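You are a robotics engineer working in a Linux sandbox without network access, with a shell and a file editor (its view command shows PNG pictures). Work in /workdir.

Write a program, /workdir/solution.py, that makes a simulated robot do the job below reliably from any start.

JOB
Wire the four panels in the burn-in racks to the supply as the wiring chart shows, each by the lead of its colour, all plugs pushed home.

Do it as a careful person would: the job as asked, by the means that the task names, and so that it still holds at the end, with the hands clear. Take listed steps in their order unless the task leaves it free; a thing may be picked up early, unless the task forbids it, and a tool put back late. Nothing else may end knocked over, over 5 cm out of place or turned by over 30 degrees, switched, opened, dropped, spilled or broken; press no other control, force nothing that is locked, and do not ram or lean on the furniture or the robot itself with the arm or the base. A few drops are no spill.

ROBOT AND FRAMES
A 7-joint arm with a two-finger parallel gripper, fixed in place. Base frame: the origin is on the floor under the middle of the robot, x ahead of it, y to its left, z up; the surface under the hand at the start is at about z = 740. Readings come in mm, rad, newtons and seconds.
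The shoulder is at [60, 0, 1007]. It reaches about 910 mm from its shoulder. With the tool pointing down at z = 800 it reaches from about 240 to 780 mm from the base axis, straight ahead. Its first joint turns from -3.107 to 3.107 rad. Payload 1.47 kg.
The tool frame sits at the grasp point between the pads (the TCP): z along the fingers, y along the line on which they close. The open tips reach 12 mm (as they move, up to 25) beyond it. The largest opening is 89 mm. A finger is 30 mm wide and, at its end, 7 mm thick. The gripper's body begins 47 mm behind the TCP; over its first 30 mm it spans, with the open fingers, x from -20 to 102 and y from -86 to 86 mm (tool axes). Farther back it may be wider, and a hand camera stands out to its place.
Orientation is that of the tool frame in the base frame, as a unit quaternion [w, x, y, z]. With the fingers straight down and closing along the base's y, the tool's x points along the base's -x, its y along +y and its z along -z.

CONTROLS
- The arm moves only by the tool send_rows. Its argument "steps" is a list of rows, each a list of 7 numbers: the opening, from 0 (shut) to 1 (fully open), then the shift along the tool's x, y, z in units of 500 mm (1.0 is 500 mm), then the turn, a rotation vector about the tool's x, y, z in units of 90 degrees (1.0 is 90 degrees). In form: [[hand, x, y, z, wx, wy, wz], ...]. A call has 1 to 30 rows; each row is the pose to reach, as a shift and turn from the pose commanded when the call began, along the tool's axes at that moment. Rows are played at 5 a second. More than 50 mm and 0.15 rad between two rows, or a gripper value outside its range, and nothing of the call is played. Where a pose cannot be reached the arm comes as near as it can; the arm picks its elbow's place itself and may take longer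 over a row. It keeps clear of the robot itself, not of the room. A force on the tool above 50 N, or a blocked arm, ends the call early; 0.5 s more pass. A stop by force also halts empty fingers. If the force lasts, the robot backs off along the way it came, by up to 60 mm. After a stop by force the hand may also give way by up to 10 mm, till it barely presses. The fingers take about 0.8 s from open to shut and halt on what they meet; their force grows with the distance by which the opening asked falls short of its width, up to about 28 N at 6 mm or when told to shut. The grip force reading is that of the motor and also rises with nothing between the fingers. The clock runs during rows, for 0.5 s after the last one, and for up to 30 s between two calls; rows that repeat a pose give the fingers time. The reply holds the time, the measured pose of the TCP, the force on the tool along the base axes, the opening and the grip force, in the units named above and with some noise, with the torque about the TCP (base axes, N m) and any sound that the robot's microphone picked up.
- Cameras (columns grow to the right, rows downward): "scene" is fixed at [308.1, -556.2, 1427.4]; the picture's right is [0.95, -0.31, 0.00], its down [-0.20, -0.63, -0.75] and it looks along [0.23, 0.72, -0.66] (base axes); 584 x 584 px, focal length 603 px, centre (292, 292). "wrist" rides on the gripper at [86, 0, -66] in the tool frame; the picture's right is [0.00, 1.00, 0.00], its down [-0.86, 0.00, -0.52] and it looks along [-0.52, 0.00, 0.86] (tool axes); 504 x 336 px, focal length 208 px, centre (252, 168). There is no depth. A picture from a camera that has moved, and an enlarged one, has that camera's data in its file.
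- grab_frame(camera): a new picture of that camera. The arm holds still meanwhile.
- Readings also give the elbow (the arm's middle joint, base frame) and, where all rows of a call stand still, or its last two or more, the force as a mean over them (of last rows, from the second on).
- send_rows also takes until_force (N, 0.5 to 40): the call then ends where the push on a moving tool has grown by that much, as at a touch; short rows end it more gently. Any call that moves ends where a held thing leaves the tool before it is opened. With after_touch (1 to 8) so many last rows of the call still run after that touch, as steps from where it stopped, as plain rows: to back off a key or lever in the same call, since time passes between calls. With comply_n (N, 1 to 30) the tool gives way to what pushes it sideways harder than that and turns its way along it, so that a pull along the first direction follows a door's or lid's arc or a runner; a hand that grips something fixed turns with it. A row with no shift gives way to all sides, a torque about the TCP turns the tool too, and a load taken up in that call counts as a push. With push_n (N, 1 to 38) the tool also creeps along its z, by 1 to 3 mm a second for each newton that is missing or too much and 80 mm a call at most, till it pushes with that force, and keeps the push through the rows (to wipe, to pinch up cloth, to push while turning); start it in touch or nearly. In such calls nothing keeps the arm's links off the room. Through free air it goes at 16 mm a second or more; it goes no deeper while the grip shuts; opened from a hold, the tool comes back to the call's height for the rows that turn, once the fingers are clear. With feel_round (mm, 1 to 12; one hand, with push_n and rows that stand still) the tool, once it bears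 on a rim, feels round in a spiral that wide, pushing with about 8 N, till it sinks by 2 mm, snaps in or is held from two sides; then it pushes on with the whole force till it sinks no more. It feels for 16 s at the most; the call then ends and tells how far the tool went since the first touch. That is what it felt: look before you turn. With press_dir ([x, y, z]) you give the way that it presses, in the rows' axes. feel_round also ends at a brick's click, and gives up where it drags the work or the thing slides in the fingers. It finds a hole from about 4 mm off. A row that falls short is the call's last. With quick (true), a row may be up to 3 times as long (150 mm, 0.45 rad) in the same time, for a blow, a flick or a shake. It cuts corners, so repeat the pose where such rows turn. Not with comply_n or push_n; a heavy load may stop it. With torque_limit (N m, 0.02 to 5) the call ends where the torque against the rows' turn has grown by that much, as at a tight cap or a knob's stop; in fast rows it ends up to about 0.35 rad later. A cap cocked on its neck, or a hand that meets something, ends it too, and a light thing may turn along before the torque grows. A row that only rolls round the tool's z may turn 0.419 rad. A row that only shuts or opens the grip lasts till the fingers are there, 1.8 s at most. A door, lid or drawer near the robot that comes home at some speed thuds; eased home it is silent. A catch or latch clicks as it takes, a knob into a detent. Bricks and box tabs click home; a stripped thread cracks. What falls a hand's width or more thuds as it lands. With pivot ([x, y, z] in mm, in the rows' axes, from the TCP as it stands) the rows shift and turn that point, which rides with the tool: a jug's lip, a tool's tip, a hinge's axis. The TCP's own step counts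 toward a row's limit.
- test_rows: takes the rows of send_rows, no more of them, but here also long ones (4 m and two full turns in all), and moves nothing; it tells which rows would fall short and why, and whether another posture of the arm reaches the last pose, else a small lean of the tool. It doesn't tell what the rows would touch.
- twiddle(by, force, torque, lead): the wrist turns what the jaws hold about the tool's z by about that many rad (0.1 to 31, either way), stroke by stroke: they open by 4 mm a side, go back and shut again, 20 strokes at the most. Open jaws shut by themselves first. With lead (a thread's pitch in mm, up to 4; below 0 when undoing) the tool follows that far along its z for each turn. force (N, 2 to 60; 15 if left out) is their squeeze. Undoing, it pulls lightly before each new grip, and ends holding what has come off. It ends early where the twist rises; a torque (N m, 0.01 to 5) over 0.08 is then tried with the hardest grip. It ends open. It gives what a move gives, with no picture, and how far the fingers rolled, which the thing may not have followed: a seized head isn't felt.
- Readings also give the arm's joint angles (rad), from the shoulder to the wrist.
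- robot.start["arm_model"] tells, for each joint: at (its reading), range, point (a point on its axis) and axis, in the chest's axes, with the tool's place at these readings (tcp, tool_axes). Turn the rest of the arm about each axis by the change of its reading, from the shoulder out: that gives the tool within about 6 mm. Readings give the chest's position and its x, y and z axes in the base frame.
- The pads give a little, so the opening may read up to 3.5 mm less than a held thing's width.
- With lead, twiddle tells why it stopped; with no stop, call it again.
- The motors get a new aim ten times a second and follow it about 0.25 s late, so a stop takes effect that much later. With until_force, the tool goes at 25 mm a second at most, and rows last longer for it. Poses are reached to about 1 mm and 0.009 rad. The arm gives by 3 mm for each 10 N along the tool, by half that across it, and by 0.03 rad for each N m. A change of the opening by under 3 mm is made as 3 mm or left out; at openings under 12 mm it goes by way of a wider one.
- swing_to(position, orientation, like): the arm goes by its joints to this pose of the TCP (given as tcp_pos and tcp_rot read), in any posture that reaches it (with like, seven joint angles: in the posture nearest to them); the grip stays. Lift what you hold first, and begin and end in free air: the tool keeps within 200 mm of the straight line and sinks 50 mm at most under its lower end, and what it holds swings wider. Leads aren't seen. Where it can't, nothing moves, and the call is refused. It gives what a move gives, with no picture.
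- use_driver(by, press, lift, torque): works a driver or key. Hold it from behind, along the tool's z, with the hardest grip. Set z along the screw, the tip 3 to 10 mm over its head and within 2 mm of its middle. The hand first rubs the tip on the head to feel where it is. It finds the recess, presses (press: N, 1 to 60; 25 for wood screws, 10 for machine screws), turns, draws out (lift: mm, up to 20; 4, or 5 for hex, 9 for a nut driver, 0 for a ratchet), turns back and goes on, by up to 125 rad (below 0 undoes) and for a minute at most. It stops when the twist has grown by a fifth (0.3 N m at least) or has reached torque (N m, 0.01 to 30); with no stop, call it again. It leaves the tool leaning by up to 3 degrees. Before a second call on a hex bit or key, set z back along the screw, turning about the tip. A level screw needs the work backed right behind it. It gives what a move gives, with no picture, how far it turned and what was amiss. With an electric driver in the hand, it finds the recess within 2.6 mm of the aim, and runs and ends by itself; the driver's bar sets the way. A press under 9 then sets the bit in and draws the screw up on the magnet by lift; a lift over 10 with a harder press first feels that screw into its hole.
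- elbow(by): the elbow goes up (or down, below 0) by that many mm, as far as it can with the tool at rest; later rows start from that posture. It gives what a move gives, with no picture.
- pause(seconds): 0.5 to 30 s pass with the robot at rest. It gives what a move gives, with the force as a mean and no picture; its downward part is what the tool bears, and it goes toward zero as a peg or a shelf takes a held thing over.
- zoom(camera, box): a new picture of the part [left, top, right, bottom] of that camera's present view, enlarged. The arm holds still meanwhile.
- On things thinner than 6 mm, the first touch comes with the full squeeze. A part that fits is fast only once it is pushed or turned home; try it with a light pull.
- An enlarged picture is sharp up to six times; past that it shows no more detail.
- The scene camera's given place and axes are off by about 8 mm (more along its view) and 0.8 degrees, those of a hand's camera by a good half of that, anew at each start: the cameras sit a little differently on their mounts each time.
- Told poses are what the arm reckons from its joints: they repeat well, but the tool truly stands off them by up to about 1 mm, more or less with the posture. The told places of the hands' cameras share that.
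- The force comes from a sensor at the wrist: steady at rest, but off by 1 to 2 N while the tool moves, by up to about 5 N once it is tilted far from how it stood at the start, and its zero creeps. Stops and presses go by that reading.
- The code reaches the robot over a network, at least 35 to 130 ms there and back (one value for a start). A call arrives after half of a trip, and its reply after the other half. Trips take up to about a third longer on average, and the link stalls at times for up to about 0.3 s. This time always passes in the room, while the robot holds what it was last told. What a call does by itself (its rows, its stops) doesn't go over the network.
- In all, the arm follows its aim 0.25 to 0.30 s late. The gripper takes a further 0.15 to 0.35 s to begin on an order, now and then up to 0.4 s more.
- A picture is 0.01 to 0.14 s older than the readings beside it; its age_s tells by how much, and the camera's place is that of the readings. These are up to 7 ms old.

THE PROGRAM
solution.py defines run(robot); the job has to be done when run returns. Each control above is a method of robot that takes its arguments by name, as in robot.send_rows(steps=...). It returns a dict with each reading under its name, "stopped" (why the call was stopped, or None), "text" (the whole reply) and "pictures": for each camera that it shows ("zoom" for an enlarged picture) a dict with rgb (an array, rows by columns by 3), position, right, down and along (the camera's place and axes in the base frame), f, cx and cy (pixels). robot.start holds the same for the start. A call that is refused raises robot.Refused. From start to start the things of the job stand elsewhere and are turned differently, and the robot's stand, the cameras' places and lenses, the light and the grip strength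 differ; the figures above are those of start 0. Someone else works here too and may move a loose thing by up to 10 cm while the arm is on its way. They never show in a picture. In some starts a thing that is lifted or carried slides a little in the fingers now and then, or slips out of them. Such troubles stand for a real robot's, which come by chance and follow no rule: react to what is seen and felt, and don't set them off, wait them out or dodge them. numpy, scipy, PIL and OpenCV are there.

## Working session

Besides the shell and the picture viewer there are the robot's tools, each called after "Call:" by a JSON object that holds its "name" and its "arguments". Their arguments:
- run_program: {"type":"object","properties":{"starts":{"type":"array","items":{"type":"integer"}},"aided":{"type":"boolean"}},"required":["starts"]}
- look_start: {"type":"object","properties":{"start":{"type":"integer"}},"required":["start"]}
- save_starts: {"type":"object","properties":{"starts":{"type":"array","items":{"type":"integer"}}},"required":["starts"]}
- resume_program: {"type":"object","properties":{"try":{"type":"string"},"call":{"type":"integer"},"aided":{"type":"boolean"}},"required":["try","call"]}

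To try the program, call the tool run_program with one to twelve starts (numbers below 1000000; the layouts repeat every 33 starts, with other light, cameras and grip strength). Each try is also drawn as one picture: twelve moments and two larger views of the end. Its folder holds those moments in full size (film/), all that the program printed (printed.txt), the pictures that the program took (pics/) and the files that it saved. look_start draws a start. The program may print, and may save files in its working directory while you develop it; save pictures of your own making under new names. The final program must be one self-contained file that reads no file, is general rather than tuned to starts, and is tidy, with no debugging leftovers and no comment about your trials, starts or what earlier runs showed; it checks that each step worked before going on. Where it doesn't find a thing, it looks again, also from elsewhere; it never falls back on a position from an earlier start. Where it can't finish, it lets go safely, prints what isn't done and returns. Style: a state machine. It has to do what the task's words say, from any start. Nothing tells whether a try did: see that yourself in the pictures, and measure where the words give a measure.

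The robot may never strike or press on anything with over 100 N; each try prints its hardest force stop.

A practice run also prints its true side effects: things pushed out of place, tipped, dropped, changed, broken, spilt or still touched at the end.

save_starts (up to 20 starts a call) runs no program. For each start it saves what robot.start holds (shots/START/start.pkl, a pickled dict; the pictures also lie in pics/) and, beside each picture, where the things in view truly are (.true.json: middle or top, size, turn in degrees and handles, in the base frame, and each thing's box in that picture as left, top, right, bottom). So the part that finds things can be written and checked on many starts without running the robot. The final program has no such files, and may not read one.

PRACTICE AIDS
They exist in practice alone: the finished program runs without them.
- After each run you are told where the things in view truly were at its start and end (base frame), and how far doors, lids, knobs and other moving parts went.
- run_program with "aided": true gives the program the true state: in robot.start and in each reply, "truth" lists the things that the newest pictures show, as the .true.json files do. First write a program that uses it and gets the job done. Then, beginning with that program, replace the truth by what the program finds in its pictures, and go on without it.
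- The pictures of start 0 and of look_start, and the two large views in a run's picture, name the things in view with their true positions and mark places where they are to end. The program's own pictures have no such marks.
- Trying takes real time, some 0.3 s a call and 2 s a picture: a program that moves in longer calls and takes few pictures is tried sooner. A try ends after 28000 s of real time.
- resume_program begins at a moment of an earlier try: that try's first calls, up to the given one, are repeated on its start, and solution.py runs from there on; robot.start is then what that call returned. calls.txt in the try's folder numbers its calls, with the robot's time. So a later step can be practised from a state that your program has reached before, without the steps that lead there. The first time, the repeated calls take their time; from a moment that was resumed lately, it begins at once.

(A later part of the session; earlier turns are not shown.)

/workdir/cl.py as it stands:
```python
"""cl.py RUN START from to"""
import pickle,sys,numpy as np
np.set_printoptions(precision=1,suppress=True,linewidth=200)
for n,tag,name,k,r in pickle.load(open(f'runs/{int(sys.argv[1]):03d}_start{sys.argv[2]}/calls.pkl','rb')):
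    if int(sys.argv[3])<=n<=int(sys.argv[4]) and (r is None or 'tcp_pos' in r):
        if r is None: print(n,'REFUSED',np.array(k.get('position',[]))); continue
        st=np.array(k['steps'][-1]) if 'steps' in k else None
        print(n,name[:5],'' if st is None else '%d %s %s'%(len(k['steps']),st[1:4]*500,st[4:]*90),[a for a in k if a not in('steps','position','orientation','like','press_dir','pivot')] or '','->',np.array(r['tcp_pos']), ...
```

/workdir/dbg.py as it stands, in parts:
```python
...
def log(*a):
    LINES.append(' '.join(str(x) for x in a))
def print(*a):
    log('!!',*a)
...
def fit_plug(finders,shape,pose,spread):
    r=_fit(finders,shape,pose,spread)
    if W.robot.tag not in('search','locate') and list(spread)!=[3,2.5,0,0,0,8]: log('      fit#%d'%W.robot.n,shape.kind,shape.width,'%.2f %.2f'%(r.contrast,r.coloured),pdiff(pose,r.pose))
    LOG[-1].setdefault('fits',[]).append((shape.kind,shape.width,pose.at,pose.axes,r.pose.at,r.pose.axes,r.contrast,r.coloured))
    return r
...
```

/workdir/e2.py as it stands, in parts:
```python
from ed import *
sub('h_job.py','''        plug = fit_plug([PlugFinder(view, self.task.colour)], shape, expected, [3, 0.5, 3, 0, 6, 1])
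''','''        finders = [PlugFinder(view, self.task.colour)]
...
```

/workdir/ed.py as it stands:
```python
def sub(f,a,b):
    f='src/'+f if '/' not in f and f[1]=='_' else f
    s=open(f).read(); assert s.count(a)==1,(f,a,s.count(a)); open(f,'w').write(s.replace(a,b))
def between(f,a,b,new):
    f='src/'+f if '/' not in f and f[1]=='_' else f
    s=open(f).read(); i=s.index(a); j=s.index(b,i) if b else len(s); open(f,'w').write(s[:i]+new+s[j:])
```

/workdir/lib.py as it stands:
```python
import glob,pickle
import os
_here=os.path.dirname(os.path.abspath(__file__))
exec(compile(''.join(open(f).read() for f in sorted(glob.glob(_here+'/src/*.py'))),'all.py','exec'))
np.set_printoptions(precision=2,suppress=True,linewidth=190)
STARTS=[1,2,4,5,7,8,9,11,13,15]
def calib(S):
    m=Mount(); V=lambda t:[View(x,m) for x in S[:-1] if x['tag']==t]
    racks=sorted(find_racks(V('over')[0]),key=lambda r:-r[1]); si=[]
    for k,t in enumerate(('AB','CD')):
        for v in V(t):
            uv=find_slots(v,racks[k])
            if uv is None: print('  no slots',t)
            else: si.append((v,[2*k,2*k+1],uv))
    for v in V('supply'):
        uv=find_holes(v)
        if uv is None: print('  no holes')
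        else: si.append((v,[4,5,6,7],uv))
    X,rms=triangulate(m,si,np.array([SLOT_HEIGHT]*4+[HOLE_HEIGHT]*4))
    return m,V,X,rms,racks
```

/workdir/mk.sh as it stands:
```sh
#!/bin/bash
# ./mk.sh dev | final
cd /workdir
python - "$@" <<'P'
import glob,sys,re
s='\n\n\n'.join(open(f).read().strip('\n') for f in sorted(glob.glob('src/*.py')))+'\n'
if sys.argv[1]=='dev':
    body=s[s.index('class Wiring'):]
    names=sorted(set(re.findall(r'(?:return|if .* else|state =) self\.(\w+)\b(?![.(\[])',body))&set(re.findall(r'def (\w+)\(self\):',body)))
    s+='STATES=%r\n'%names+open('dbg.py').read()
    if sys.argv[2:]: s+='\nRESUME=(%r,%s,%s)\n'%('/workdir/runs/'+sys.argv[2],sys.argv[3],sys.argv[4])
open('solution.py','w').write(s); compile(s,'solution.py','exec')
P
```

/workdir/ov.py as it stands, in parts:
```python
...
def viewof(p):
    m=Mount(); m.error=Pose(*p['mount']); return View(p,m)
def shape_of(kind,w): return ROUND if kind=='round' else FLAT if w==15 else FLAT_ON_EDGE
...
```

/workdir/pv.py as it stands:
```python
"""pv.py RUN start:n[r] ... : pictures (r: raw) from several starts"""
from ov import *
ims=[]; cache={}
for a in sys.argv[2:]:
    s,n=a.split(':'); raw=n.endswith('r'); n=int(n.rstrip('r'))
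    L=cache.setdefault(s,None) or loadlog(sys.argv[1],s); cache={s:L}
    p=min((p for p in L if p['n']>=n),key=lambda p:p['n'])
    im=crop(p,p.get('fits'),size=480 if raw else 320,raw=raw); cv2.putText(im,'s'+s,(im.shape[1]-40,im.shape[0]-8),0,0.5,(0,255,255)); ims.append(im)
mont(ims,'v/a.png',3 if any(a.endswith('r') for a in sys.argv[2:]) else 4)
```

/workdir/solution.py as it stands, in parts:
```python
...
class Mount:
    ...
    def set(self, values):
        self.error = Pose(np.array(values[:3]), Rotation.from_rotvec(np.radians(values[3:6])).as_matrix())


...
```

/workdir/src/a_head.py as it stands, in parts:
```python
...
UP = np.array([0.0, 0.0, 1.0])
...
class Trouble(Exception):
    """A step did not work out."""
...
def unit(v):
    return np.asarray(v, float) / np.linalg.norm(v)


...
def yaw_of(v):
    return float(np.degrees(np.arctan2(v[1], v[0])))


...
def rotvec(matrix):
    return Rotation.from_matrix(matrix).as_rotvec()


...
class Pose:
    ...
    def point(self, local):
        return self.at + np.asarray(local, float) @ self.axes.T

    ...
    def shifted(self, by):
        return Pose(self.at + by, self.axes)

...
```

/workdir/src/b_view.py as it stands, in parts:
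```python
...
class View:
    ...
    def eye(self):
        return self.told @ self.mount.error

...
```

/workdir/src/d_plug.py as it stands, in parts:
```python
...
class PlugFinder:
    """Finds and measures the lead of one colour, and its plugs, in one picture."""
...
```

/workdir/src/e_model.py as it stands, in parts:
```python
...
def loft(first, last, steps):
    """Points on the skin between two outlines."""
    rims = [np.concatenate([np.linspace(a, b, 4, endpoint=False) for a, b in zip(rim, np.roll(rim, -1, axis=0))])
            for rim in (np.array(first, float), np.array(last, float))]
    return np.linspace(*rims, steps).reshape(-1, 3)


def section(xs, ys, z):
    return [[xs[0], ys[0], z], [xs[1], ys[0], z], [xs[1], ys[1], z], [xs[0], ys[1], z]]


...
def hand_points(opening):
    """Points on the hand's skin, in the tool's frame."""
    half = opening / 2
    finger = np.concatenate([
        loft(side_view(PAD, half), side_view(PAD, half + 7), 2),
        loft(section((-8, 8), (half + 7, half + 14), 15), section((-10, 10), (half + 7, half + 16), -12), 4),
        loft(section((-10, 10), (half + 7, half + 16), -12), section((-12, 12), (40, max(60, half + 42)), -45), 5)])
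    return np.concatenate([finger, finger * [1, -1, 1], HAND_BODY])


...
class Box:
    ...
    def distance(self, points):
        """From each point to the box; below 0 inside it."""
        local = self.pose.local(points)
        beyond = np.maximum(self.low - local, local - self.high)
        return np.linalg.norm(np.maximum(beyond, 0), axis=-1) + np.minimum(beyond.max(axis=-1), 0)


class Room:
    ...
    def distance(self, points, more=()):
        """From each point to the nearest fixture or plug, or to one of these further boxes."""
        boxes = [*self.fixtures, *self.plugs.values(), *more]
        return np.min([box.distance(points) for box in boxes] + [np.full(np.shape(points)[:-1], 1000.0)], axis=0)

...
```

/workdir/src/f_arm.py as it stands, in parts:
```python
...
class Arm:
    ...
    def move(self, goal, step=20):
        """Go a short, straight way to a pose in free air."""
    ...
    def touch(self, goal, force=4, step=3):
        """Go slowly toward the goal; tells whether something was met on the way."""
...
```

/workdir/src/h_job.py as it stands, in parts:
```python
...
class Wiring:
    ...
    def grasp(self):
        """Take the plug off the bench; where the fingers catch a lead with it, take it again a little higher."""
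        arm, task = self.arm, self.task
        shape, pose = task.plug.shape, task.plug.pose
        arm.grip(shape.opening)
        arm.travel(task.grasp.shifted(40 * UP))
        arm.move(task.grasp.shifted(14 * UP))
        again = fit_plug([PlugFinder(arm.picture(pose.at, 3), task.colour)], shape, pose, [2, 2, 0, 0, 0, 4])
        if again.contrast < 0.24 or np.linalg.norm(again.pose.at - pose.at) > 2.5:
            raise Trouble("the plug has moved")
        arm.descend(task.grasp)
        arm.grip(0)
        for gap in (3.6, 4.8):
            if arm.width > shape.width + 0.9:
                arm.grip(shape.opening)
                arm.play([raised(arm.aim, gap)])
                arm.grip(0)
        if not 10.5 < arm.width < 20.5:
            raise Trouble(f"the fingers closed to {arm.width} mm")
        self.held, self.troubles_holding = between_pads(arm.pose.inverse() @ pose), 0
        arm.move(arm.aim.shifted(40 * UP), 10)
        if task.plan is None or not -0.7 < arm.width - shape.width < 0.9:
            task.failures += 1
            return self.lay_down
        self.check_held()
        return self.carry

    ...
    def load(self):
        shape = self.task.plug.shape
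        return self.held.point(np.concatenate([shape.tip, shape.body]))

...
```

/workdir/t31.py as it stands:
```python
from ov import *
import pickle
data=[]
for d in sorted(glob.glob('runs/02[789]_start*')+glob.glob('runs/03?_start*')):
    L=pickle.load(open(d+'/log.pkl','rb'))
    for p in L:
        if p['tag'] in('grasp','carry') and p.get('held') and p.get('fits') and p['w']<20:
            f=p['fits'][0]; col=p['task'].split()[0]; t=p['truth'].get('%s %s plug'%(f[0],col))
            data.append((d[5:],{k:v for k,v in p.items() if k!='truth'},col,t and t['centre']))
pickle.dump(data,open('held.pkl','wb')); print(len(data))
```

```bash
cd /workdir && python cl.py 31 19 108 118; grep -A14 '^#10[0-9] locate' runs/031_start19/log.txt | cut -c1-200;  python cl.py 31 17 330 358 | cut -c1-150; python - <<'E'
import pickle
L=pickle.load(open('runs/031_start17/log.pkl','rb')); print([(p['n']) for p in L if p['tag']=='inspect'])
L=pickle.load(open('runs/031_start19/log.pkl','rb')); print([(p['n'],p['tag']) for p in L if 100<p['n']<170])
E
```

```text
110 send_ 3 [0. 0. 0.] [0. 0. 0.]  -> [679.   60.6 875. ] [-0.5  0.3  0.8] 24.0  
111 swing   -> [594.   12.2 875. ] [-0.1 -0.1  0.3] 24.0  
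112 swing   -> [593.5  11.6 805.1] [ 0.  -0.5 -0.2] 24.0  
113 send_ 2 [ 0.  0. 26.] [0. 0. 0.]  -> [594.   11.7 783.5] [-0.7 -0.3  0.3] 24.0  stopped in row 2: the force on the tool passe
114 send_ 3 [0. 0. 0.] [0. 0. 0.]  -> [594.2  11.4 784.2] [-0.2 -0.1  1.1] 28.0  
115 send_ 3 [ -0.1  -0.  -30. ] [0. 0. 0.] ['until_force'] -> [594.2  11.3 813.5] [-0.2 -0.1  0.1] 28.0  
116 send_ 8 [ -7.2  59.6 -40. ] [0. 0. 0.] ['until_force'] -> [534.   10.2 853.3] [ 0.2 -0.1  0.3] 28.0  
117 swing   -> [504.2 101.9 839.8] [ 0.3  0.  -0.4] 28.0  
118 swing   -> [470.9 189.1 834.1] [ 0.6 -0.5 -0.3] 28.0  
#102 locate white lead to channel 1
   at [594.9   3.8 746. ] yaw -82 ([596.0, 3.0, 746.0], 9.0) 12.0 tilt 0
#109 grasp 
      #113 heard None stopped in row 2: the force on the tool passed its limit at 50 N (the readings are from after the stop); the commanded pose is now the measured one [-0.7, -0.3, 0.3]
   width 24.0
!! grasp: a move ended early: stopped in row 2: the force on the tool passed its limit at 50 N (the readings are from after the stop); the commanded pose is now the measured one
#113 recover 
#116 locate red lead to channel 4
   at [427.2 310.6 746. ] yaw 109 ([429.0, 310.0, 746.0], 41.0) 12.0 tilt 0
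#124 grasp 
      fit#128 round 12.0 0.42 1.00 [-0.2 -0.3  0. ] [0.  0.  0.1]
      shut 11.6 tips 0.9
      fit#133 round 12.0 0.43 1.00 [-1.2 -0.1 -1.7] [-0.  -2.5  0.2]
      fit#133 round 12.0 0.49 1.00 [-3.2 -0.1 -3.6] [0.  0.3 0.8]
   width 11.6
331 send_ 1 [ 1.2 -0.3  1.6] [0. 0. 0.]  -> [ 685.3 -185.8  811.5] [-0.2  0.8  0.2] 15.3  
332 send_ 1 [1.5 0.1 1.4] [0. 0. 0.]  -> [ 684.9 -184.2  809.1] [-0.2  0.7  0.2] 15.3  
333 send_ 1 [0.6 0.4 2. ] [0. 0. 0.]  -> [ 685.6 -185.9  807.2] [-0.1  0.8  0.2] 15.3  
334 send_ 1 [ 1.6 -0.1  1.3] [0. 0. 0.]  -> [ 685.1 -184.7  806. ] [-0.2  0.6  0. ] 15.3  
335 send_ 1 [0.9 0.3 1.8] [0. 0. 0.]  -> [ 686.2 -185.3  803.7] [0.1 0.6 0.1] 15.3  
336 send_ 1 [ 1.2 -0.5  1.6] [0. 0. 0.]  -> [ 685.9 -185.   803.6] [ 0.7 -0.1  3.1] 15.3  
337 send_ 1 [ 1.1 -0.3  1.7] [0. 0. 0.]  -> [ 685.9 -185.   803.6] [-0.5  0.1  5.8] 15.3  
338 send_ 1 [ 1.9 -0.2  3. ] [0. 0. 0.]  -> [ 685.9 -185.   803.5] [-2.   1.4 10.2] 15.3  
339 send_ 1 [ 2.2 -0.7  2.7] [0. 0. 0.]  -> [ 686.1 -185.   803.4] [-5.   2.3 15.8] 15.3  
340 send_ 1 [ 2.5 -1.8  2.5] [0. 0. 0.]  -> [ 685.9 -186.1  802.6] [-3.   0.1 18.1] 15.3  
341 send_ 1 [ 1.9 -1.1  3. ] [0. 0. 0.]  -> [ 685.4 -186.   802.2] [-2.7  0.5 21.2] 15.3  
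342 send_ 1 [ 2.  -1.   2.9] [0. 0. 0.]  -> [ 685.2 -186.   801.7] [-4.7  1.9 25.5] 15.3  
343 send_ 1 [-12.4   4.6 -15.3] [0. 0. 0.]  -> [ 685.3 -186.5  801.5] [ 3.  -1.2  0.1] 15.3  
344 send_ 3 [0. 0. 0.] [0. 0. 0.] ['push_n', 'feel_round'] -> [ 685.2 -186.1  802.2] [6.8 0.1 5.5] 15.0  
345 send_ 1 [0. 0. 0.] [0. 0. 0.]  -> [ 685.2 -186.1  802.2] [7.1 0.2 5.5] 15.0  
346 send_ 1 [-1.5  3.6 -2. ] [0. 0. 0.]  -> [ 685.6 -186.2  802.2] [2.  1.1 4.8] 15.0  
347 send_ 1 [-1.1  1.  -2. ] [0. 0. 0.]  -> [ 685.7 -186.2  802.2] [3.  0.7 2. ] 15.0  
348 send_ 1 [ 1.2 -0.4  1.6] [0. 0. 0.]  -> [ 685.7 -186.2  802.2] [2.2 0.9 3.5] 15.0  
349 send_ 1 [ 1.2 -0.4  1.6] [0. 0. 0.]  -> [ 685.7 -186.2  802.2] [0.3 1.7 6.4] 15.0  
350 send_ 1 [ 2.3 -0.1  2.6] [0. 0. 0.]  -> [ 685.7 -186.   802. ] [-0.8  1.8 11.3] 15.0  
351 send_ 1 [ 2.4 -0.4  2.6] [0. 0. 0.]  -> [ 685.8 -186.   802. ] [-4.7  2.4 16.1] 15.0  
352 send_ 1 [ 2.4 -1.8  2.5] [0. 0. 0.]  -> [ 685.5 -185.8  801.9] [-2.1  2.  18.8] 15.0  
353 send_ 1 [ 2.4 -0.9  2.6] [0. 0. 0.]  -> [ 685.5 -185.7  801.7] [-3.3  2.2 24.2] 15.0  
354 send_ 1 [ 2.4 -1.3  2.5] [0. 0. 0.]  -> [ 685.4 -185.5  801.6] [-4.1  2.1 27.8] 15.0  
355 send_ 1 [ 2.4 -1.6  2.5] [0. 0. 0.]  -> [ 685.1 -185.3  798.5] [-1.9  1.1 27.9] 15.3  
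356 send_ 1 [ 2.1 -0.8  2.7] [0. 0. 0.]  -> [ 685.2 -184.4  795.4] [ 1.4  1.4 27.2] 15.3 snap 
357 send_ 1 [-13.5   7.  -16.8] [0. 0. 0.]  -> [ 685.6 -184.8  795.6] [3.2 0.9 1.8] 15.3  
358 send_ 3 [0. 0. 0.] [0. 0. 0.]  -> [ 683.8 -185.6  794.7] [0.  0.9 0.1] 26.5  
[434, 436, 438, 440, 443, 445, 448, 453, 460]
[(106, 'locate'), (108, 'locate'), (109, 'locate'), (121, 'locate'), (123, 'locate'), (124, 'locate'), (128, 'grasp'), (133, 'grasp'), (136, 'carry'), (152, 'locate'), (154, 'locate'), (155, 'locate'), (165, 'locate'), (167, 'locate'), (168, 'locate')]
```

```bash
cd /workdir && python pv.py 31 17:448r 17:453r 17:460r 19:106r 19:109r 19:155r; python - <<'E'
from ov import *
np.set_printoptions(precision=1,suppress=True)
import pickle
C=pickle.load(open('runs/031_start19/calls.pkl','rb'))
for n,tag,name,k,r in C:
    if n in(112,113,158,159):
        P=Pose(np.array(r['tcp_pos']),Rotation.from_quat(np.roll(r['tcp_rot'],-1)).as_matrix()); print(n,P.at,yaw_of(P.axes[:,0]),r['wrist_torque'],r['text'][:400] if n in (113,159) else '')
        pts=P.point(hand_points(24.)); b=Box(Pose(np.array([655,130,740.]),np.eye(3)),(0,-103,0),(110,103,86)); d=b.distance(pts); print(d.min(),pts[d.argmin()],hand_points(24.)[d.argmin()])
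E
```

```text
112 [593.5  11.6 805.1] -82.13476939660133 [0.07, -0.01, -0.01] 
19.266982016264553 [644.3  24.4 841.8] [ -5.8 -52.  -36.8]
113 [594.   11.7 783.5] -82.13469697052483 [0.03, -0.01, -0.01] clock: 147.2
tcp_pos: [594.0, 11.7, 783.5]
tcp_rot: [-0.001, 0.754, -0.657, -0.001]
wrist_force: [-0.7, -0.3, 0.3]
wrist_torque: [0.03, -0.01, -0.01]
gripper_width: 24.0
grasp_force: 0.1
joint angles: [0.035, 0.471, -0.014, 1.977, 0.012, 0.693, 1.445]
elbow: [240.0, 5.1, 1244.0]
joints allow a turn about the tool's z of: [2.269, -5.236]
chest position: [-0.1, -0.1, 1007.1]
chest axes: [[1.0, 0.0, 
3.6961907222276973 [652.6  25.7 828.5] [ -6. -60. -45.]
158 [594.5  12.2 805.4] -81.23989654395972 [0.04, 0.01, 0.0] 
18.845408385927783 [645.1  25.8 842. ] [ -5.8 -52.  -36.8]
159 [594.3  11.9 784.4] -81.23986163571665 [0.05, 0.05, -0.02] clock: 213.7
tcp_pos: [594.3, 11.9, 784.4]
tcp_rot: [0.001, 0.759, -0.651, 0.001]
wrist_force: [0.2, -0.2, 0.3]
wrist_torque: [0.05, 0.05, -0.02]
gripper_width: 23.6
grasp_force: 0.1
joint angles: [0.031, 0.469, -0.01, 1.976, 0.005, 0.695, 1.436]
elbow: [239.0, 4.9, 1244.0]
joints allow a turn about the tool's z of: [2.269, -5.061]
chest position: [-0.1, -0.1, 1007.1]
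chest axes: [[1.0, 0.0, 0.000
4.0932616880202195 [652.7  27.1 829.4] [ -6. -60. -45.]
```

View /workdir/v/a.png

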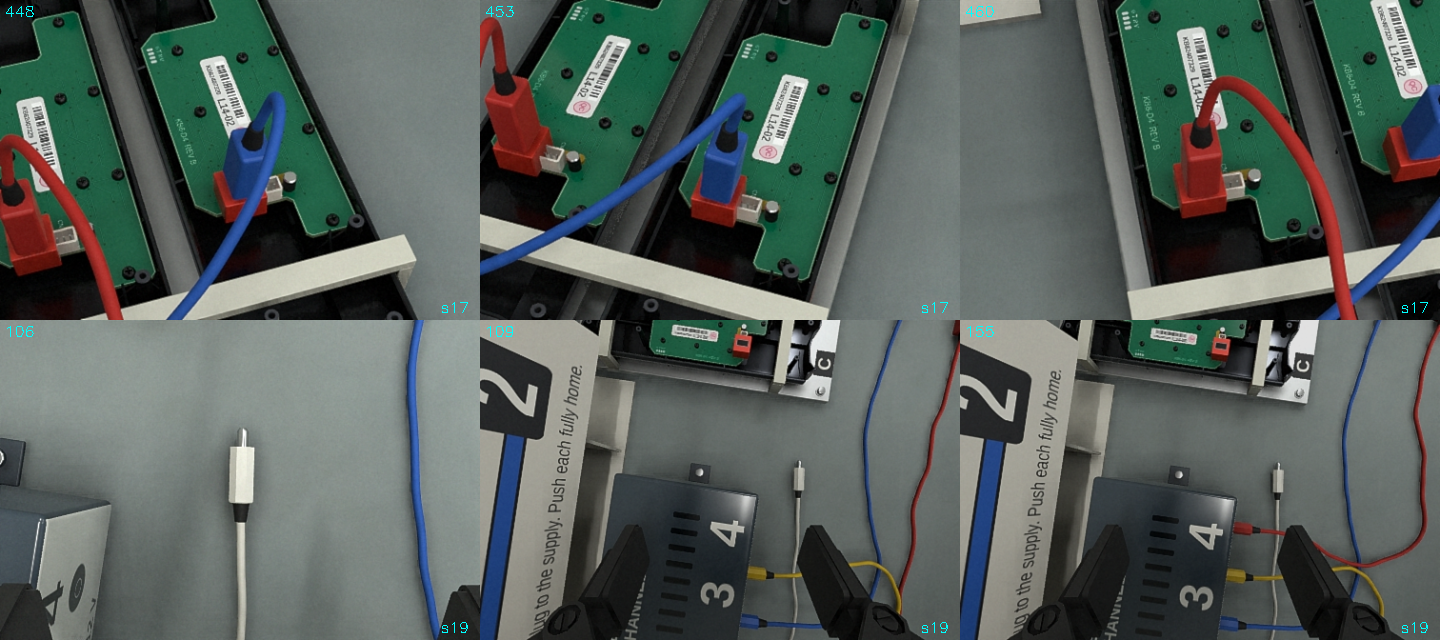

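```bash
cd /workdir && f(){ awk -v a=$2 -v b=$3 '/^#[0-9]+ /{n=substr($1,2)+0} n>=a&&n<=b' runs/031_start$1/log.txt | grep -v recover | cut -c1-130; }; f 8 137 160; f 8 190 290 | grep -v fit; echo; f 14 320 376; echo; f 19 500 555; python cl.py 31 8 150 154; python cl.py 31 8 228 234;  python cl.py 31 16 150 158
```

```text
#138 locate white lead to channel 1
   crowded
   at [562.4 -88.1 747. ] yaw -86 ([563.0, -89.0, 746.0], -12.0) 12.0 tilt 0
#145 grasp 
      fit#149 round 12.0 0.53 0.92 [1.1 0.1 0. ] [ 0.  -0.  -0.2]
      shut 0.0 tips 9.9
   width 0.0
!! grasp: the fingers closed to 0.0 mm
#156 locate red lead to channel 4
   at [442.1 352.2 746. ] yaw 94 ([443.0, 353.0, 746.0], 6.0) 12.0 tilt 0
#190 locate white lead to channel 1
   crowded
   at [562.5 -88.4 746. ] yaw -80 ([563.0, -89.0, 747.0], -16.0) 12.0 tilt 0
#197 grasp 
      shut 0.0 tips 10.3
   width 0.0
!! grasp: the fingers closed to 0.0 mm
#208 locate white lead to channel 1
   at [563.2 -88.2 747.8] yaw -78 ([564.0, -89.0, 747.0], -18.0) 12.0 tilt 0
#214 tow white lead to channel 1
   pinch [549.4 126.3 765.8] plug [563.2 -88.2 747.8]
   to [400.  146.3 768. ] [522.5 -29.6 746. ]
   pinched 2.3 [549.2 126.  766.1] 27.9
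!! tow: the lead does not come freely
#233 search white lead to channel 1
#241 locate white lead to channel 1
   crowded
   at [551.1 -82.3 746.9] yaw -56 ([552.0, -83.0, 747.0], -144.0) 12.0 tilt 0
#247 grasp 
      shut 11.9 tips 3.7
   width 11.9
#257 carry 
#262 insert 
      press [-0.1 -0.  -0.8] [0.1 0.2 0.1] ['snap']
#272 release 
#274 locate yellow lead to panel A
   at [512.8 434.  746. ] yaw 93 ([513.0, 433.0, 746.0], -8.0) 15.0 tilt 55
#281 grasp 
      shut 15.2 tips 1.3
   width 15.2

#323 grasp 
      fit#327 flat 15.0 0.46 1.00 [ 0.3  0.1 -0. ] [-0.   0.  -0.1]
      shut 15.2 tips 0.8
      fit#332 flat 15.0 0.38 1.00 [-0.2 -0.2 -1.9] [ 0.  -2.   0.8]
      fit#332 flat 15.0 0.42 1.00 [ 0.9 -0.1 -8.8] [0.  6.9 0.1]
   width 14.7
#332 carry 
      fit#337 flat 15.0 0.36 1.00 [-0.2  0.2 -2. ] [ 0.   0.5 -1.1]
      fit#337 flat 15.0 0.47 1.00 [ 1.   0.8 -8.9] [ 0.  -8.4 -0.2]
      block -0.1
#339 insert 
      press [-5.3  0.2 -0.1] [-0.1  0.2 -0.2] []
      #352 ['the tool went since the first touch: [-1.1, 2.8, 0.1]'] [-0.1  0.8 -0.1  1.5 -0.7  0.9 -1.2]
      felt [-5.7  2.5  1.5] [-0.1 -0.3  0.8] []
      press2 [2.5 2.  5.2] [-0.1 -0.2  0.6] []
!! insert: the plug did not snap in; it stayed -2.4 mm short
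#375 lay_down 
   lay [ 500.  -166.2  746. ] -103 3

#500 search white lead to panel B
#506 locate white lead to panel B
   crowded
   at [594.4 318.8 750.7] yaw 24 ([593.0, 319.0, 751.0], -66.0) 12.0 tilt 55
#511 grasp 
      fit#517 flat 12.0 0.54 0.76 [-0.   0.5 -0. ] [-0.   0.   0.4]
      shut 12.0 tips 4.1
      fit#522 flat 12.0 0.46 0.45 [ 0.5  0.1 -1.9] [ 0.  -0.8  0.6]
      fit#522 flat 12.0 0.48 0.48 [ 1.1  0.  -7. ] [-0.   8.2  0.5]
   width 12.0
#522 carry 
      fit#529 flat 12.0 0.35 0.00 [ 1.6 -0.1  0.3] [-0.  -1.4 -0.8]
      fit#529 flat 12.0 0.41 0.00 [ 2.3  0.1 -6.6] [-0.  -6.1  1.2]
      block 0.0
#531 insert 
      press [-7.5  0.6  0.6] [-0.2  0.2 -0.2] ['thud']
!! insert: the plug did not snap in; it stayed 7.5 mm short
#554 lay_down 
   lay [500.  522.3 746. ] 103 3
150 send_ 3 [0.4 0.  8. ] [0. 0. 0.] ['until_force'] -> [562.  -80.9 774.9] [-0.1 -0.1  0. ] 24.1  
151 send_ 2 [0.3 0.  6. ] [0. 0. 0.]  -> [563.6 -80.6 772.7] [-0.4  0.7  4.9] 24.1  
152 send_ 1 [-0.2  0.  -3. ] [0. 0. 0.]  -> [562.4 -80.9 773.4] [-0.9  0.   3. ] 23.8  
153 send_ 3 [0. 0. 0.] [0. 0. 0.]  -> [563.8 -81.1 775.6] [-0.5  0.5  6.1] 0.0  
154 send_ 3 [0. 0. 0.] [0. 0. 0.]  -> [563.6 -81.1 775.9] [ 0.1 -0.4  0.2] 28.1  
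228 send_ 3 [0. 0. 0.] [0. 0. 0.]  -> [549.2 126.  766.1] [0.2 0.1 0.3] 2.3  
229 send_ 2 [  0.   0. -30.] [0. 0. 0.] ['until_force'] -> [549.7 126.6 795.7] [-0.4 -0.2 -0.3] 2.3  
230 send_ 14 [ -67.6   12.  -185.8] [0. 0. 0.] ['until_force'] -> [551.9  93.9 882.6] [ 0.7  0.6 -1.6] 2.0  stopped in row 8: the force on the tool chang
231 send_ 3 [0. 0. 0.] [0. 0. 0.]  -> [551.9  93.9 882.5] [0.1 0.1 0.2] 28.1  
232 send_ 3 [  0.   0. -30.] [0. 0. 0.] ['until_force'] -> [551.5  94.  913.1] [ 0.1  0.  -0.2] 28.1  
233 send_ 8 [-16.6 -57.7 -40. ] [0. 0. 0.] ['until_force'] -> [491.9  84.5 952.6] [-0.2 -0.1 -0.1] 28.1  
234 swing   -> [447.8  99.8 990.9] [ 0.2 -0.2  0.1] 28.1  
150 swing   -> [562.8 171.6 811.1] [0.1 0.2 0. ] 16.0  
151 send_ 13 [ 0.  0. 39.] [0. 0. 0.] ['until_force'] -> [562.6 171.4 771.9] [ 0.  -0.1  0. ] 16.0  
152 send_ 2 [0. 0. 6.] [0. 0. 0.]  -> [562.4 171.5 765.9] [ 0.2 -0.2  0. ] 16.0  
153 send_ 3 [0. 0. 0.] [0. 0. 0.]  -> [562.3 171.5 765.8] [ 0.1  0.4 -0.1] 3.6  
154 send_ 2 [  0.   0. -30.] [0. 0. 0.] ['until_force'] -> [562.1 171.6 795.7] [-0.2  0.2 -0.4] 3.6  
155 send_ 6 [ 16.4   3.1 -84.1] [0. 0. 0.] ['until_force'] -> [572.9 184.8 880.4] [ 0.2 -0.1 -0.6] 3.6  
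156 send_ 6 [-64.  -57.   20.1] [0. 0. 0.] ['until_force'] -> [503.8 157.2 862.3] [ 1.9  0.9 -1. ] 3.6  stopped in row 6: the force on the tool chang
157 send_ 3 [0. 0. 0.] [0. 0. 0.]  -> [503.9 157.2 862.3] [0.  0.2 0.1] 27.6  
158 send_ 3 [  0.   0. -30.] [0. 0. 0.] ['until_force'] -> [503.8 157.2 892.6] [-0.2 -0.3 -0.1] 27.6  
```

```bash
cd /workdir && python t31.py && cat > t32.py <<'E'
from ov import *
from multiprocessing import Pool
np.set_printoptions(precision=1,suppress=True)
data=pickle.load(open('held.pkl','rb'))
def job(i):
    d,p,col,t=data[i]; f=p['fits'][0]; sh=shape_of(f[0],f[1]); E=Pose(f[2],f[3]); v=viewof(p); F=PlugFinder(v,col)
    ray=unit(E.at-v.eye.at); perp=lambda x: np.linalg.norm(np.cross(x-E.at,ray))
    tight=fit_plug([F],sh,E,[0.7,0.5,0.7,0,1.4,1]); loose=fit_plug([F],sh,E,[3,0.5,3,0,6,1])
    T=Pose(np.array(p['tcp']),Rotation.from_quat(np.roll(p['rot'],-1)).as_matrix())
    tl=lambda x:(x-E.at)@T.axes
    return d,p['n'],p['tag'],col,f[0],f[1],tl(np.array(t)) if t else np.full(3,np.nan),tight.contrast,tl(tight.pose.at),loose.contrast,tl(loose.pose.at),np.degrees(rotvec(E.axes.T@loose.pose.axes))[1]
with Pool(2) as P: R=P.map(job,range(len(data)))
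pickle.dump(R,open('heldR.pkl','wb'))
E
python t32.py; cat > t33.py <<'E'
import pickle,numpy as np
np.set_printoptions(precision=1,suppress=True,floatmode='fixed')
R=pickle.load(open('heldR.pkl','rb')); n=np.linalg.norm
for r in R:
    if n(r[6])>4 or (r[9]-r[7]>0.035 and n(r[10])>4): print('%s %d %s %s %s%d true %s | tight %.2f %s | loose %.2f %s pitch %.0f'%r, 'GAIN %.2f'%(r[9]-r[7]))
E
python t33.py
```

```text
603
027_start0 194 grasp yellow flat15 true [-0.9  0.0 -2.1] | tight 0.38 [-1.0  1.0  0.8] | loose 0.43 [-2.9  1.0  2.9] pitch 1 GAIN 0.05
027_start0 434 carry red flat15 true [-0.8 -0.8 -1.3] | tight 0.39 [-2.0  1.0  2.2] | loose 0.47 [-4.6  0.9  5.4] pitch -10 GAIN 0.08
027_start0 616 grasp blue flat12 true [-2.7 -0.5 -1.0] | tight 0.36 [-2.4  0.2  2.2] | loose 0.41 [-6.8 -0.1  5.8] pitch -3 GAIN 0.05
027_start0 688 carry blue flat12 true [ 1.6 -0.1 -2.4] | tight 0.31 [-0.1  0.5 -0.9] | loose 0.40 [-3.0  0.1  2.8] pitch 11 GAIN 0.09
027_start1 327 carry blue flat15 true [-4.1  0.5  1.0] | tight 0.35 [-2.6  1.0  0.4] | loose 0.44 [-5.4  0.7  3.5] pitch -8 GAIN 0.09
027_start11 372 grasp red flat15 true [ 0.9 -0.2 -0.9] | tight 0.40 [-0.2  0.9  1.9] | loose 0.44 [-5.5  1.2  7.6] pitch -7 GAIN 0.04
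027_start2 93 carry white round12 true [-0.6 -0.9  0.2] | tight 0.36 [-1.1 -0.0  0.8] | loose 0.42 [-3.4 -0.2  4.1] pitch -1 GAIN 0.07
027_start2 193 grasp yellow flat15 true [-0.3  0.1 -0.2] | tight 0.42 [-0.9  0.9  0.8] | loose 0.46 [-4.0  0.5  4.0] pitch -1 GAIN 0.04
027_start2 347 carry red flat15 true [-0.4 -0.3 -1.7] | tight 0.40 [-2.0  1.2  1.7] | loose 0.48 [-5.0  0.7  5.1] pitch -3 GAIN 0.08
027_start4 254 grasp blue flat15 true [-0.2 -0.2 -1.0] | tight 0.37 [-1.2 -0.6  1.4] | loose 0.42 [-4.2 -0.1  4.2] pitch -2 GAIN 0.05
027_start4 333 carry red flat12 true [-0.4 -0.4 -0.7] | tight 0.35 [ 0.9 -0.1  0.6] | loose 0.39 [-7.2  0.3  6.6] pitch 2 GAIN 0.04
027_start5 154 grasp blue round12 true [-0.0  0.7 -0.7] | tight 0.38 [-1.7 -0.3  0.6] | loose 0.42 [-4.7 -0.5  2.9] pitch -9 GAIN 0.04
027_start5 321 grasp red flat12 true [-0.8 -0.3 -0.7] | tight 0.38 [-1.5  0.1  1.4] | loose 0.47 [-4.3  0.2  3.6] pitch 8 GAIN 0.09
027_start8 275 carry white round12 true [ 1.2 -0.6  0.5] | tight 0.32 [-1.7 -1.0 -0.3] | loose 0.36 [-9.5 -1.3  2.9] pitch -14 GAIN 0.04
027_start8 575 carry red flat15 true [-0.4  0.1  0.4] | tight 0.41 [-2.0 -0.4  3.9] | loose 0.44 [-3.5 -0.4  5.1] pitch -5 GAIN 0.04
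027_start9 189 grasp yellow flat15 true [-11.4   0.9   2.3] | tight 0.31 [-2.6  1.3 -2.2] | loose 0.48 [-11.3   0.6   3.9] pitch -9 GAIN 0.17
027_start9 194 carry yellow flat15 true [-10.9  -0.8   1.4] | tight 0.37 [-2.3 -0.2 -3.1] | loose 0.49 [-12.8  -0.8   4.2] pitch -12 GAIN 0.12
028_start0 324 carry red flat15 true [ 0.3  0.5 -0.9] | tight 0.44 [-1.2 -1.0  3.5] | loose 0.48 [-2.9 -1.1  5.2] pitch -3 GAIN 0.04
028_start11 241 grasp red flat15 true [-10.3  -0.1   1.8] | tight 0.38 [-4.5  0.9 -2.7] | loose 0.53 [-10.1   0.9   3.0] pitch -8 GAIN 0.14
028_start11 310 carry red flat15 true [ 0.3  0.3 -1.0] | tight 0.52 [-1.5  0.9  1.1] | loose 0.57 [-3.9  0.8  3.9] pitch 4 GAIN 0.05
028_start2 66 grasp yellow flat15 true [-0.7 -0.4 -0.6] | tight 0.36 [-1.8  0.8  1.9] | loose 0.44 [-5.5  0.4  5.6] pitch -3 GAIN 0.08
028_start2 190 carry blue flat15 true [-0.9  0.0 -1.9] | tight 0.42 [-2.0  1.1  1.4] | loose 0.48 [-4.1  0.8  3.3] pitch -1 GAIN 0.06
028_start2 276 carry red flat15 true [-0.2  0.3 -2.8] | tight 0.39 [-1.7  1.2  0.4] | loose 0.47 [-5.2  0.8  4.4] pitch -3 GAIN 0.08
029_start0 278 carry white flat12 true [ 0.6 -0.1 -1.8] | tight 0.37 [0.2 0.6 1.8] | loose 0.43 [12.4  0.2 -6.0] pitch 8 GAIN 0.06
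029_start11 189 grasp white round12 true [ 0.9 -0.4  0.4] | tight 0.36 [-0.1 -0.5  0.3] | loose 0.43 [-6.4 -0.3  7.0] pitch 3 GAIN 0.07
029_start11 396 carry red flat15 true [-0.3 -0.0 -1.7] | tight 0.41 [-2.6 -1.0  2.6] | loose 0.46 [-4.2 -1.1  4.5] pitch -2 GAIN 0.05
029_start12 68 grasp yellow round12 true [0.7 0.7 0.6] | tight 0.42 [-1.2  0.2  1.5] | loose 0.45 [-3.0 -0.0  3.3] pitch -2 GAIN 0.04
029_start2 198 grasp yellow flat15 true [-0.2 -0.8 -1.0] | tight 0.40 [-1.9  1.0  2.0] | loose 0.45 [-5.9  0.4  6.2] pitch -4 GAIN 0.05
029_start2 203 carry yellow flat15 true [-1.9  0.9 -1.1] | tight 0.31 [-0.2 -0.3  1.2] | loose 0.43 [-4.5 -1.0  4.9] pitch -7 GAIN 0.12
029_start2 272 grasp white flat15 true [-0.5  0.1 -0.3] | tight 0.30 [-2.3  0.5  2.1] | loose 0.35 [-8.1  0.9  8.3] pitch -1 GAIN 0.04
029_start2 406 carry red flat15 true [-0.4 -0.1 -1.8] | tight 0.41 [-1.9  1.2  1.0] | loose 0.48 [-5.5  0.8  4.9] pitch -1 GAIN 0.06
029_start4 311 grasp white flat15 true [-1.0  0.8 -1.5] | tight 0.38 [-1.3  0.6  1.0] | loose 0.41 [-5.1  0.3  3.7] pitch -1 GAIN 0.04
029_start8 302 grasp yellow round12 true [ 1.2 -0.1 -1.9] | tight 0.33 [-0.5 -0.6 -0.1] | loose 0.42 [-12.1  -0.8   0.9] pitch -7 GAIN 0.09
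029_start9 196 grasp yellow flat15 true [-1.3  0.7 -2.6] | tight 0.40 [-2.2  0.5  1.9] | loose 0.44 [-3.4  0.4  3.1] pitch -3 GAIN 0.04
029_start9 343 carry red flat15 true [-0.7  0.1  1.8] | tight 0.41 [-0.2  0.5  4.8] | loose 0.45 [-3.6  0.4  9.1] pitch -5 GAIN 0.04
031_start10 346 grasp red flat15 true [-0.4 -0.3 -0.9] | tight 0.35 [-1.1 -1.1  0.9] | loose 0.44 [-5.4 -1.4  5.4] pitch -3 GAIN 0.09
031_start10 353 carry red flat15 true [-0.5  0.8 -1.6] | tight 0.38 [-1.5  0.7  0.7] | loose 0.46 [-4.9  0.5  4.4] pitch -2 GAIN 0.08
031_start14 332 grasp blue flat15 true [-3.8 -0.4  2.3] | tight 0.38 [-1.7  0.2  0.9] | loose 0.42 [-6.6  0.1  5.8] pitch 7 GAIN 0.05
031_start14 337 carry blue flat15 true [-4.7  0.5  2.2] | tight 0.36 [-1.8 -0.2  1.0] | loose 0.47 [-6.7 -0.8  5.9] pitch -8 GAIN 0.12
031_start14 548 carry red flat15 true [-1.4  0.1 -0.7] | tight 0.39 [-3.0 -0.5  2.5] | loose 0.43 [-4.3 -0.6  3.3] pitch -9 GAIN 0.04
031_start16 116 carry white round12 true [0.8 0.1 0.2] | tight 0.30 [-0.7 -0.7 -0.7] | loose 0.33 [-5.1 -0.7  2.5] pitch 1 GAIN 0.04
031_start16 378 grasp white flat15 true [-0.7 -0.6 -3.0] | tight 0.31 [-1.6  1.1  1.2] | loose 0.36 [-7.3  1.0  7.3] pitch -2 GAIN 0.05
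031_start16 490 carry red flat15 true [-1.4 -0.7 -2.1] | tight 0.40 [-1.8  0.3  1.7] | loose 0.45 [-4.3  0.3  4.4] pitch -1 GAIN 0.05
031_start17 328 carry blue flat15 true [-4.4 -0.3  1.1] | tight 0.39 [-1.1 -0.1  0.5] | loose 0.48 [-4.7 -0.0  3.8] pitch -11 GAIN 0.09
031_start19 60 carry yellow round12 true [-0.5  0.1 -0.1] | tight 0.46 [-1.8 -0.1  0.1] | loose 0.51 [-5.3  0.2  3.9] pitch -0 GAIN 0.05
031_start19 133 grasp red round12 true [-0.6  1.3  0.3] | tight 0.43 [-1.2  0.1  1.7] | loose 0.49 [-3.2  0.1  3.6] pitch 0 GAIN 0.06
031_start19 255 grasp yellow flat15 true [-2.0  1.1 -1.9] | tight 0.42 [-1.7 -0.5  1.4] | loose 0.46 [-4.0 -0.2  3.5] pitch 2 GAIN 0.04
031_start19 259 carry yellow flat15 true [-1.3 -1.0 -2.1] | tight 0.33 [-1.2  0.7  0.8] | loose 0.46 [-4.2  0.6  2.9] pitch 2 GAIN 0.13
031_start19 387 carry red flat15 true [ 0.4 -0.3 -0.9] | tight 0.31 [-1.2 -0.5  3.0] | loose 0.47 [-4.6 -0.3  5.4] pitch -5 GAIN 0.17
031_start19 529 carry white flat12 true [ 0.1 -0.3  1.3] | tight 0.35 [1.2 0.1 1.1] | loose 0.41 [-4.0 -0.1  5.7] pitch -6 GAIN 0.06
031_start36 166 grasp white round12 true [-0.4  0.4  0.1] | tight 0.41 [-1.8  0.4  1.0] | loose 0.47 [-4.1  0.5  4.0] pitch 1 GAIN 0.06
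031_start5 90 grasp blue round12 true [-0.2 -0.1 -0.0] | tight 0.42 [-0.9 -0.7  1.2] | loose 0.48 [-2.5 -0.6  3.2] pitch 1 GAIN 0.06
031_start5 333 carry red flat15 true [-1.0  0.0 -1.4] | tight 0.33 [-0.9 -0.4  0.3] | loose 0.47 [-5.6  0.0  5.0] pitch 1 GAIN 0.14
031_start6 345 carry red flat15 true [-1.2 -0.1 -0.9] | tight 0.41 [-1.5  0.6  1.3] | loose 0.47 [-4.1  0.8  3.5] pitch -2 GAIN 0.06
```

```bash
cd /workdir && cat t16.py | head -30; python t16.py > v/p_before.txt 2>&1; cat > e3.py <<'E'
from ed import *
sub('e_model.py','''    half = opening / 2
''','''    half, knuckle = opening / 2, max(66, opening / 2 + 42)
''')
sub('e_model.py','''section((-12, 12), (40, max(60, half + 42)), -45), 5)])''','''section((-12, 12), (40, knuckle), -40), 5),
        loft(section((-12, 12), (40, knuckle), -50), section((-12, 12), (40, knuckle), -70), 3)])''')
sub('h_job.py','''        arm.move(task.grasp.shifted(14 * UP))
''','''        if arm.touch(task.grasp.shifted(14 * UP), 6, 13):
            raise Trouble("something is under the hand")
''')
E
python e3.py; python t16.py > v/p_after.txt 2>&1; diff v/p_before.txt v/p_after.txt; head -20 v/p_after.txt
```

```text
from sim import *
for dx,dy in((0,0),(50,0),(0,-50),(50,-50),(0,50)):
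  W,T=station(dx,dy); arm=W.arm
  for n in 'abcd': arm.room.plugs[T[n]]=Box(T[n].socket,(-65,-8,-8),(0,8,8))
  out=[]
  for n,o in (('A',None),('A','B'),('B','A'),('D',None),('D','C'),('C','D')):
    if o: arm.room.plugs[T[o]]=Box(T[o].socket,(-65,-8,-8),(0,8,8))
    for sh in (FLAT,FLAT_ON_EDGE):
        P=insertions(arm,T[n],sh); out.append('%s%s%s:%s'%(n,'|'+o if o else '','e' if sh is FLAT_ON_EDGE else '',' '.join('%d%s'%(tiltof(p),'+-'[int(p.seat.axes[1,2]<0)] if sh is FLAT else '') for p in P)))
    if o: del arm.room.plugs[T[o]]
  print(dx,dy); print('  '+'\n  '.join(a+'   '+b for a,b in zip(out[::2],out[1::2])))
0 0
  A:55- 60- 50- 45- 40- 35- 30-   Ae:55 60 50 65 45 40 35 30
  A|B:60-   A|Be:55 60 50 65 45 40 35 30
  B|A:55- 60- 65-   B|Ae:55 60 50 65 45 40 35 30
  D:55+ 60+ 50+ 65+ 45+ 40+ 35+ 30+ 60- 65-   De:55 60 50 65 45 40 35 30
  D|C:60+ 65+ 60- 65-   D|Ce:55 60 50 65 45 40 35 30
  C|D:65+ 60- 65-   C|De:55 60 50 65 45 40 35
50 0
  A:35- 30-   Ae:55 50 45 40 35 30
  A|B:   A|Be:55 50 45 40 35 30
  B|A:55-   B|Ae:55 60 50 65 45 40 35 30
  D:55+ 60+ 50+ 65+ 45+ 40+ 35+ 30+   De:55 60 50 65 45 40 35 30
  D|C:60+ 65+   D|Ce:55 60 50 65 45 40 35 30
  C|D:65+ 65-   C|De:55 60 50 65 45 40
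0 -50
  A:55- 60- 50- 65- 45- 40- 35- 30-   Ae:55 60 50 65 45 40 35 30
  A|B:60- 65-   A|Be:55 60 50 65 45 40 35 30
  B|A:55- 60- 65-   B|Ae:55 60 50 65 45 40 35 30
  D:55+ 60+ 50+ 65+ 45+ 40+ 35+ 30+   De:55 60 50 65 45 40 35 30
  D|C:60+ 65+   D|Ce:55 60 50 65 45 40 35 30
```

```bash
cd /workdir && ./mk.sh final && python - <<'E'
import ast,re,collections
s=open('solution.py').read(); t=ast.parse(s)
defs=set()
for n in ast.walk(t):
    if isinstance(n,(ast.FunctionDef,ast.ClassDef)): defs.add(n.name)
for n in t.body:
    if isinstance(n,ast.Assign):
        for x in ast.walk(n.targets[0]):
            if isinstance(x,ast.Name): defs.add(x.id)
    if isinstance(n,(ast.Import,ast.ImportFrom)):
        for a in n.names: defs.add(a.asname or a.name)
print([d for d in defs if len(re.findall(r'\b%s\b'%d,s))<2])
L=s.split('\n'); print(len(L),collections.Counter(min(len(l)//5*5,135) for l in L if len(l)>120))
for i,l in enumerate(L):
    if len(l)>125: print(i+1,len(l),l.strip()[:60])
E
./mk.sh dev
```

```text
['__matmul__']
1614 Counter({120: 14, 125: 7})
545 127 propped = max((fit_plug(finders, shape, on_its_nose(plug.pos
878 128 reply = self.note(self.robot.swing_to(position=pose.at.tolis
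970 127 return self.room.headroom(pose, hand_points(FULL_OPENING), s
1304 127 arm.go_to_one_of(camera_on(spot - [90, 0, 0], far, 0, tilt) 
1331 127 plug = identify([PlugFinder(self.arm.picture(pose.at, 5), en
1348 129 arm.go_to_one_of(arm.aim.shifted(side * found.axes[:, 1] + r
```

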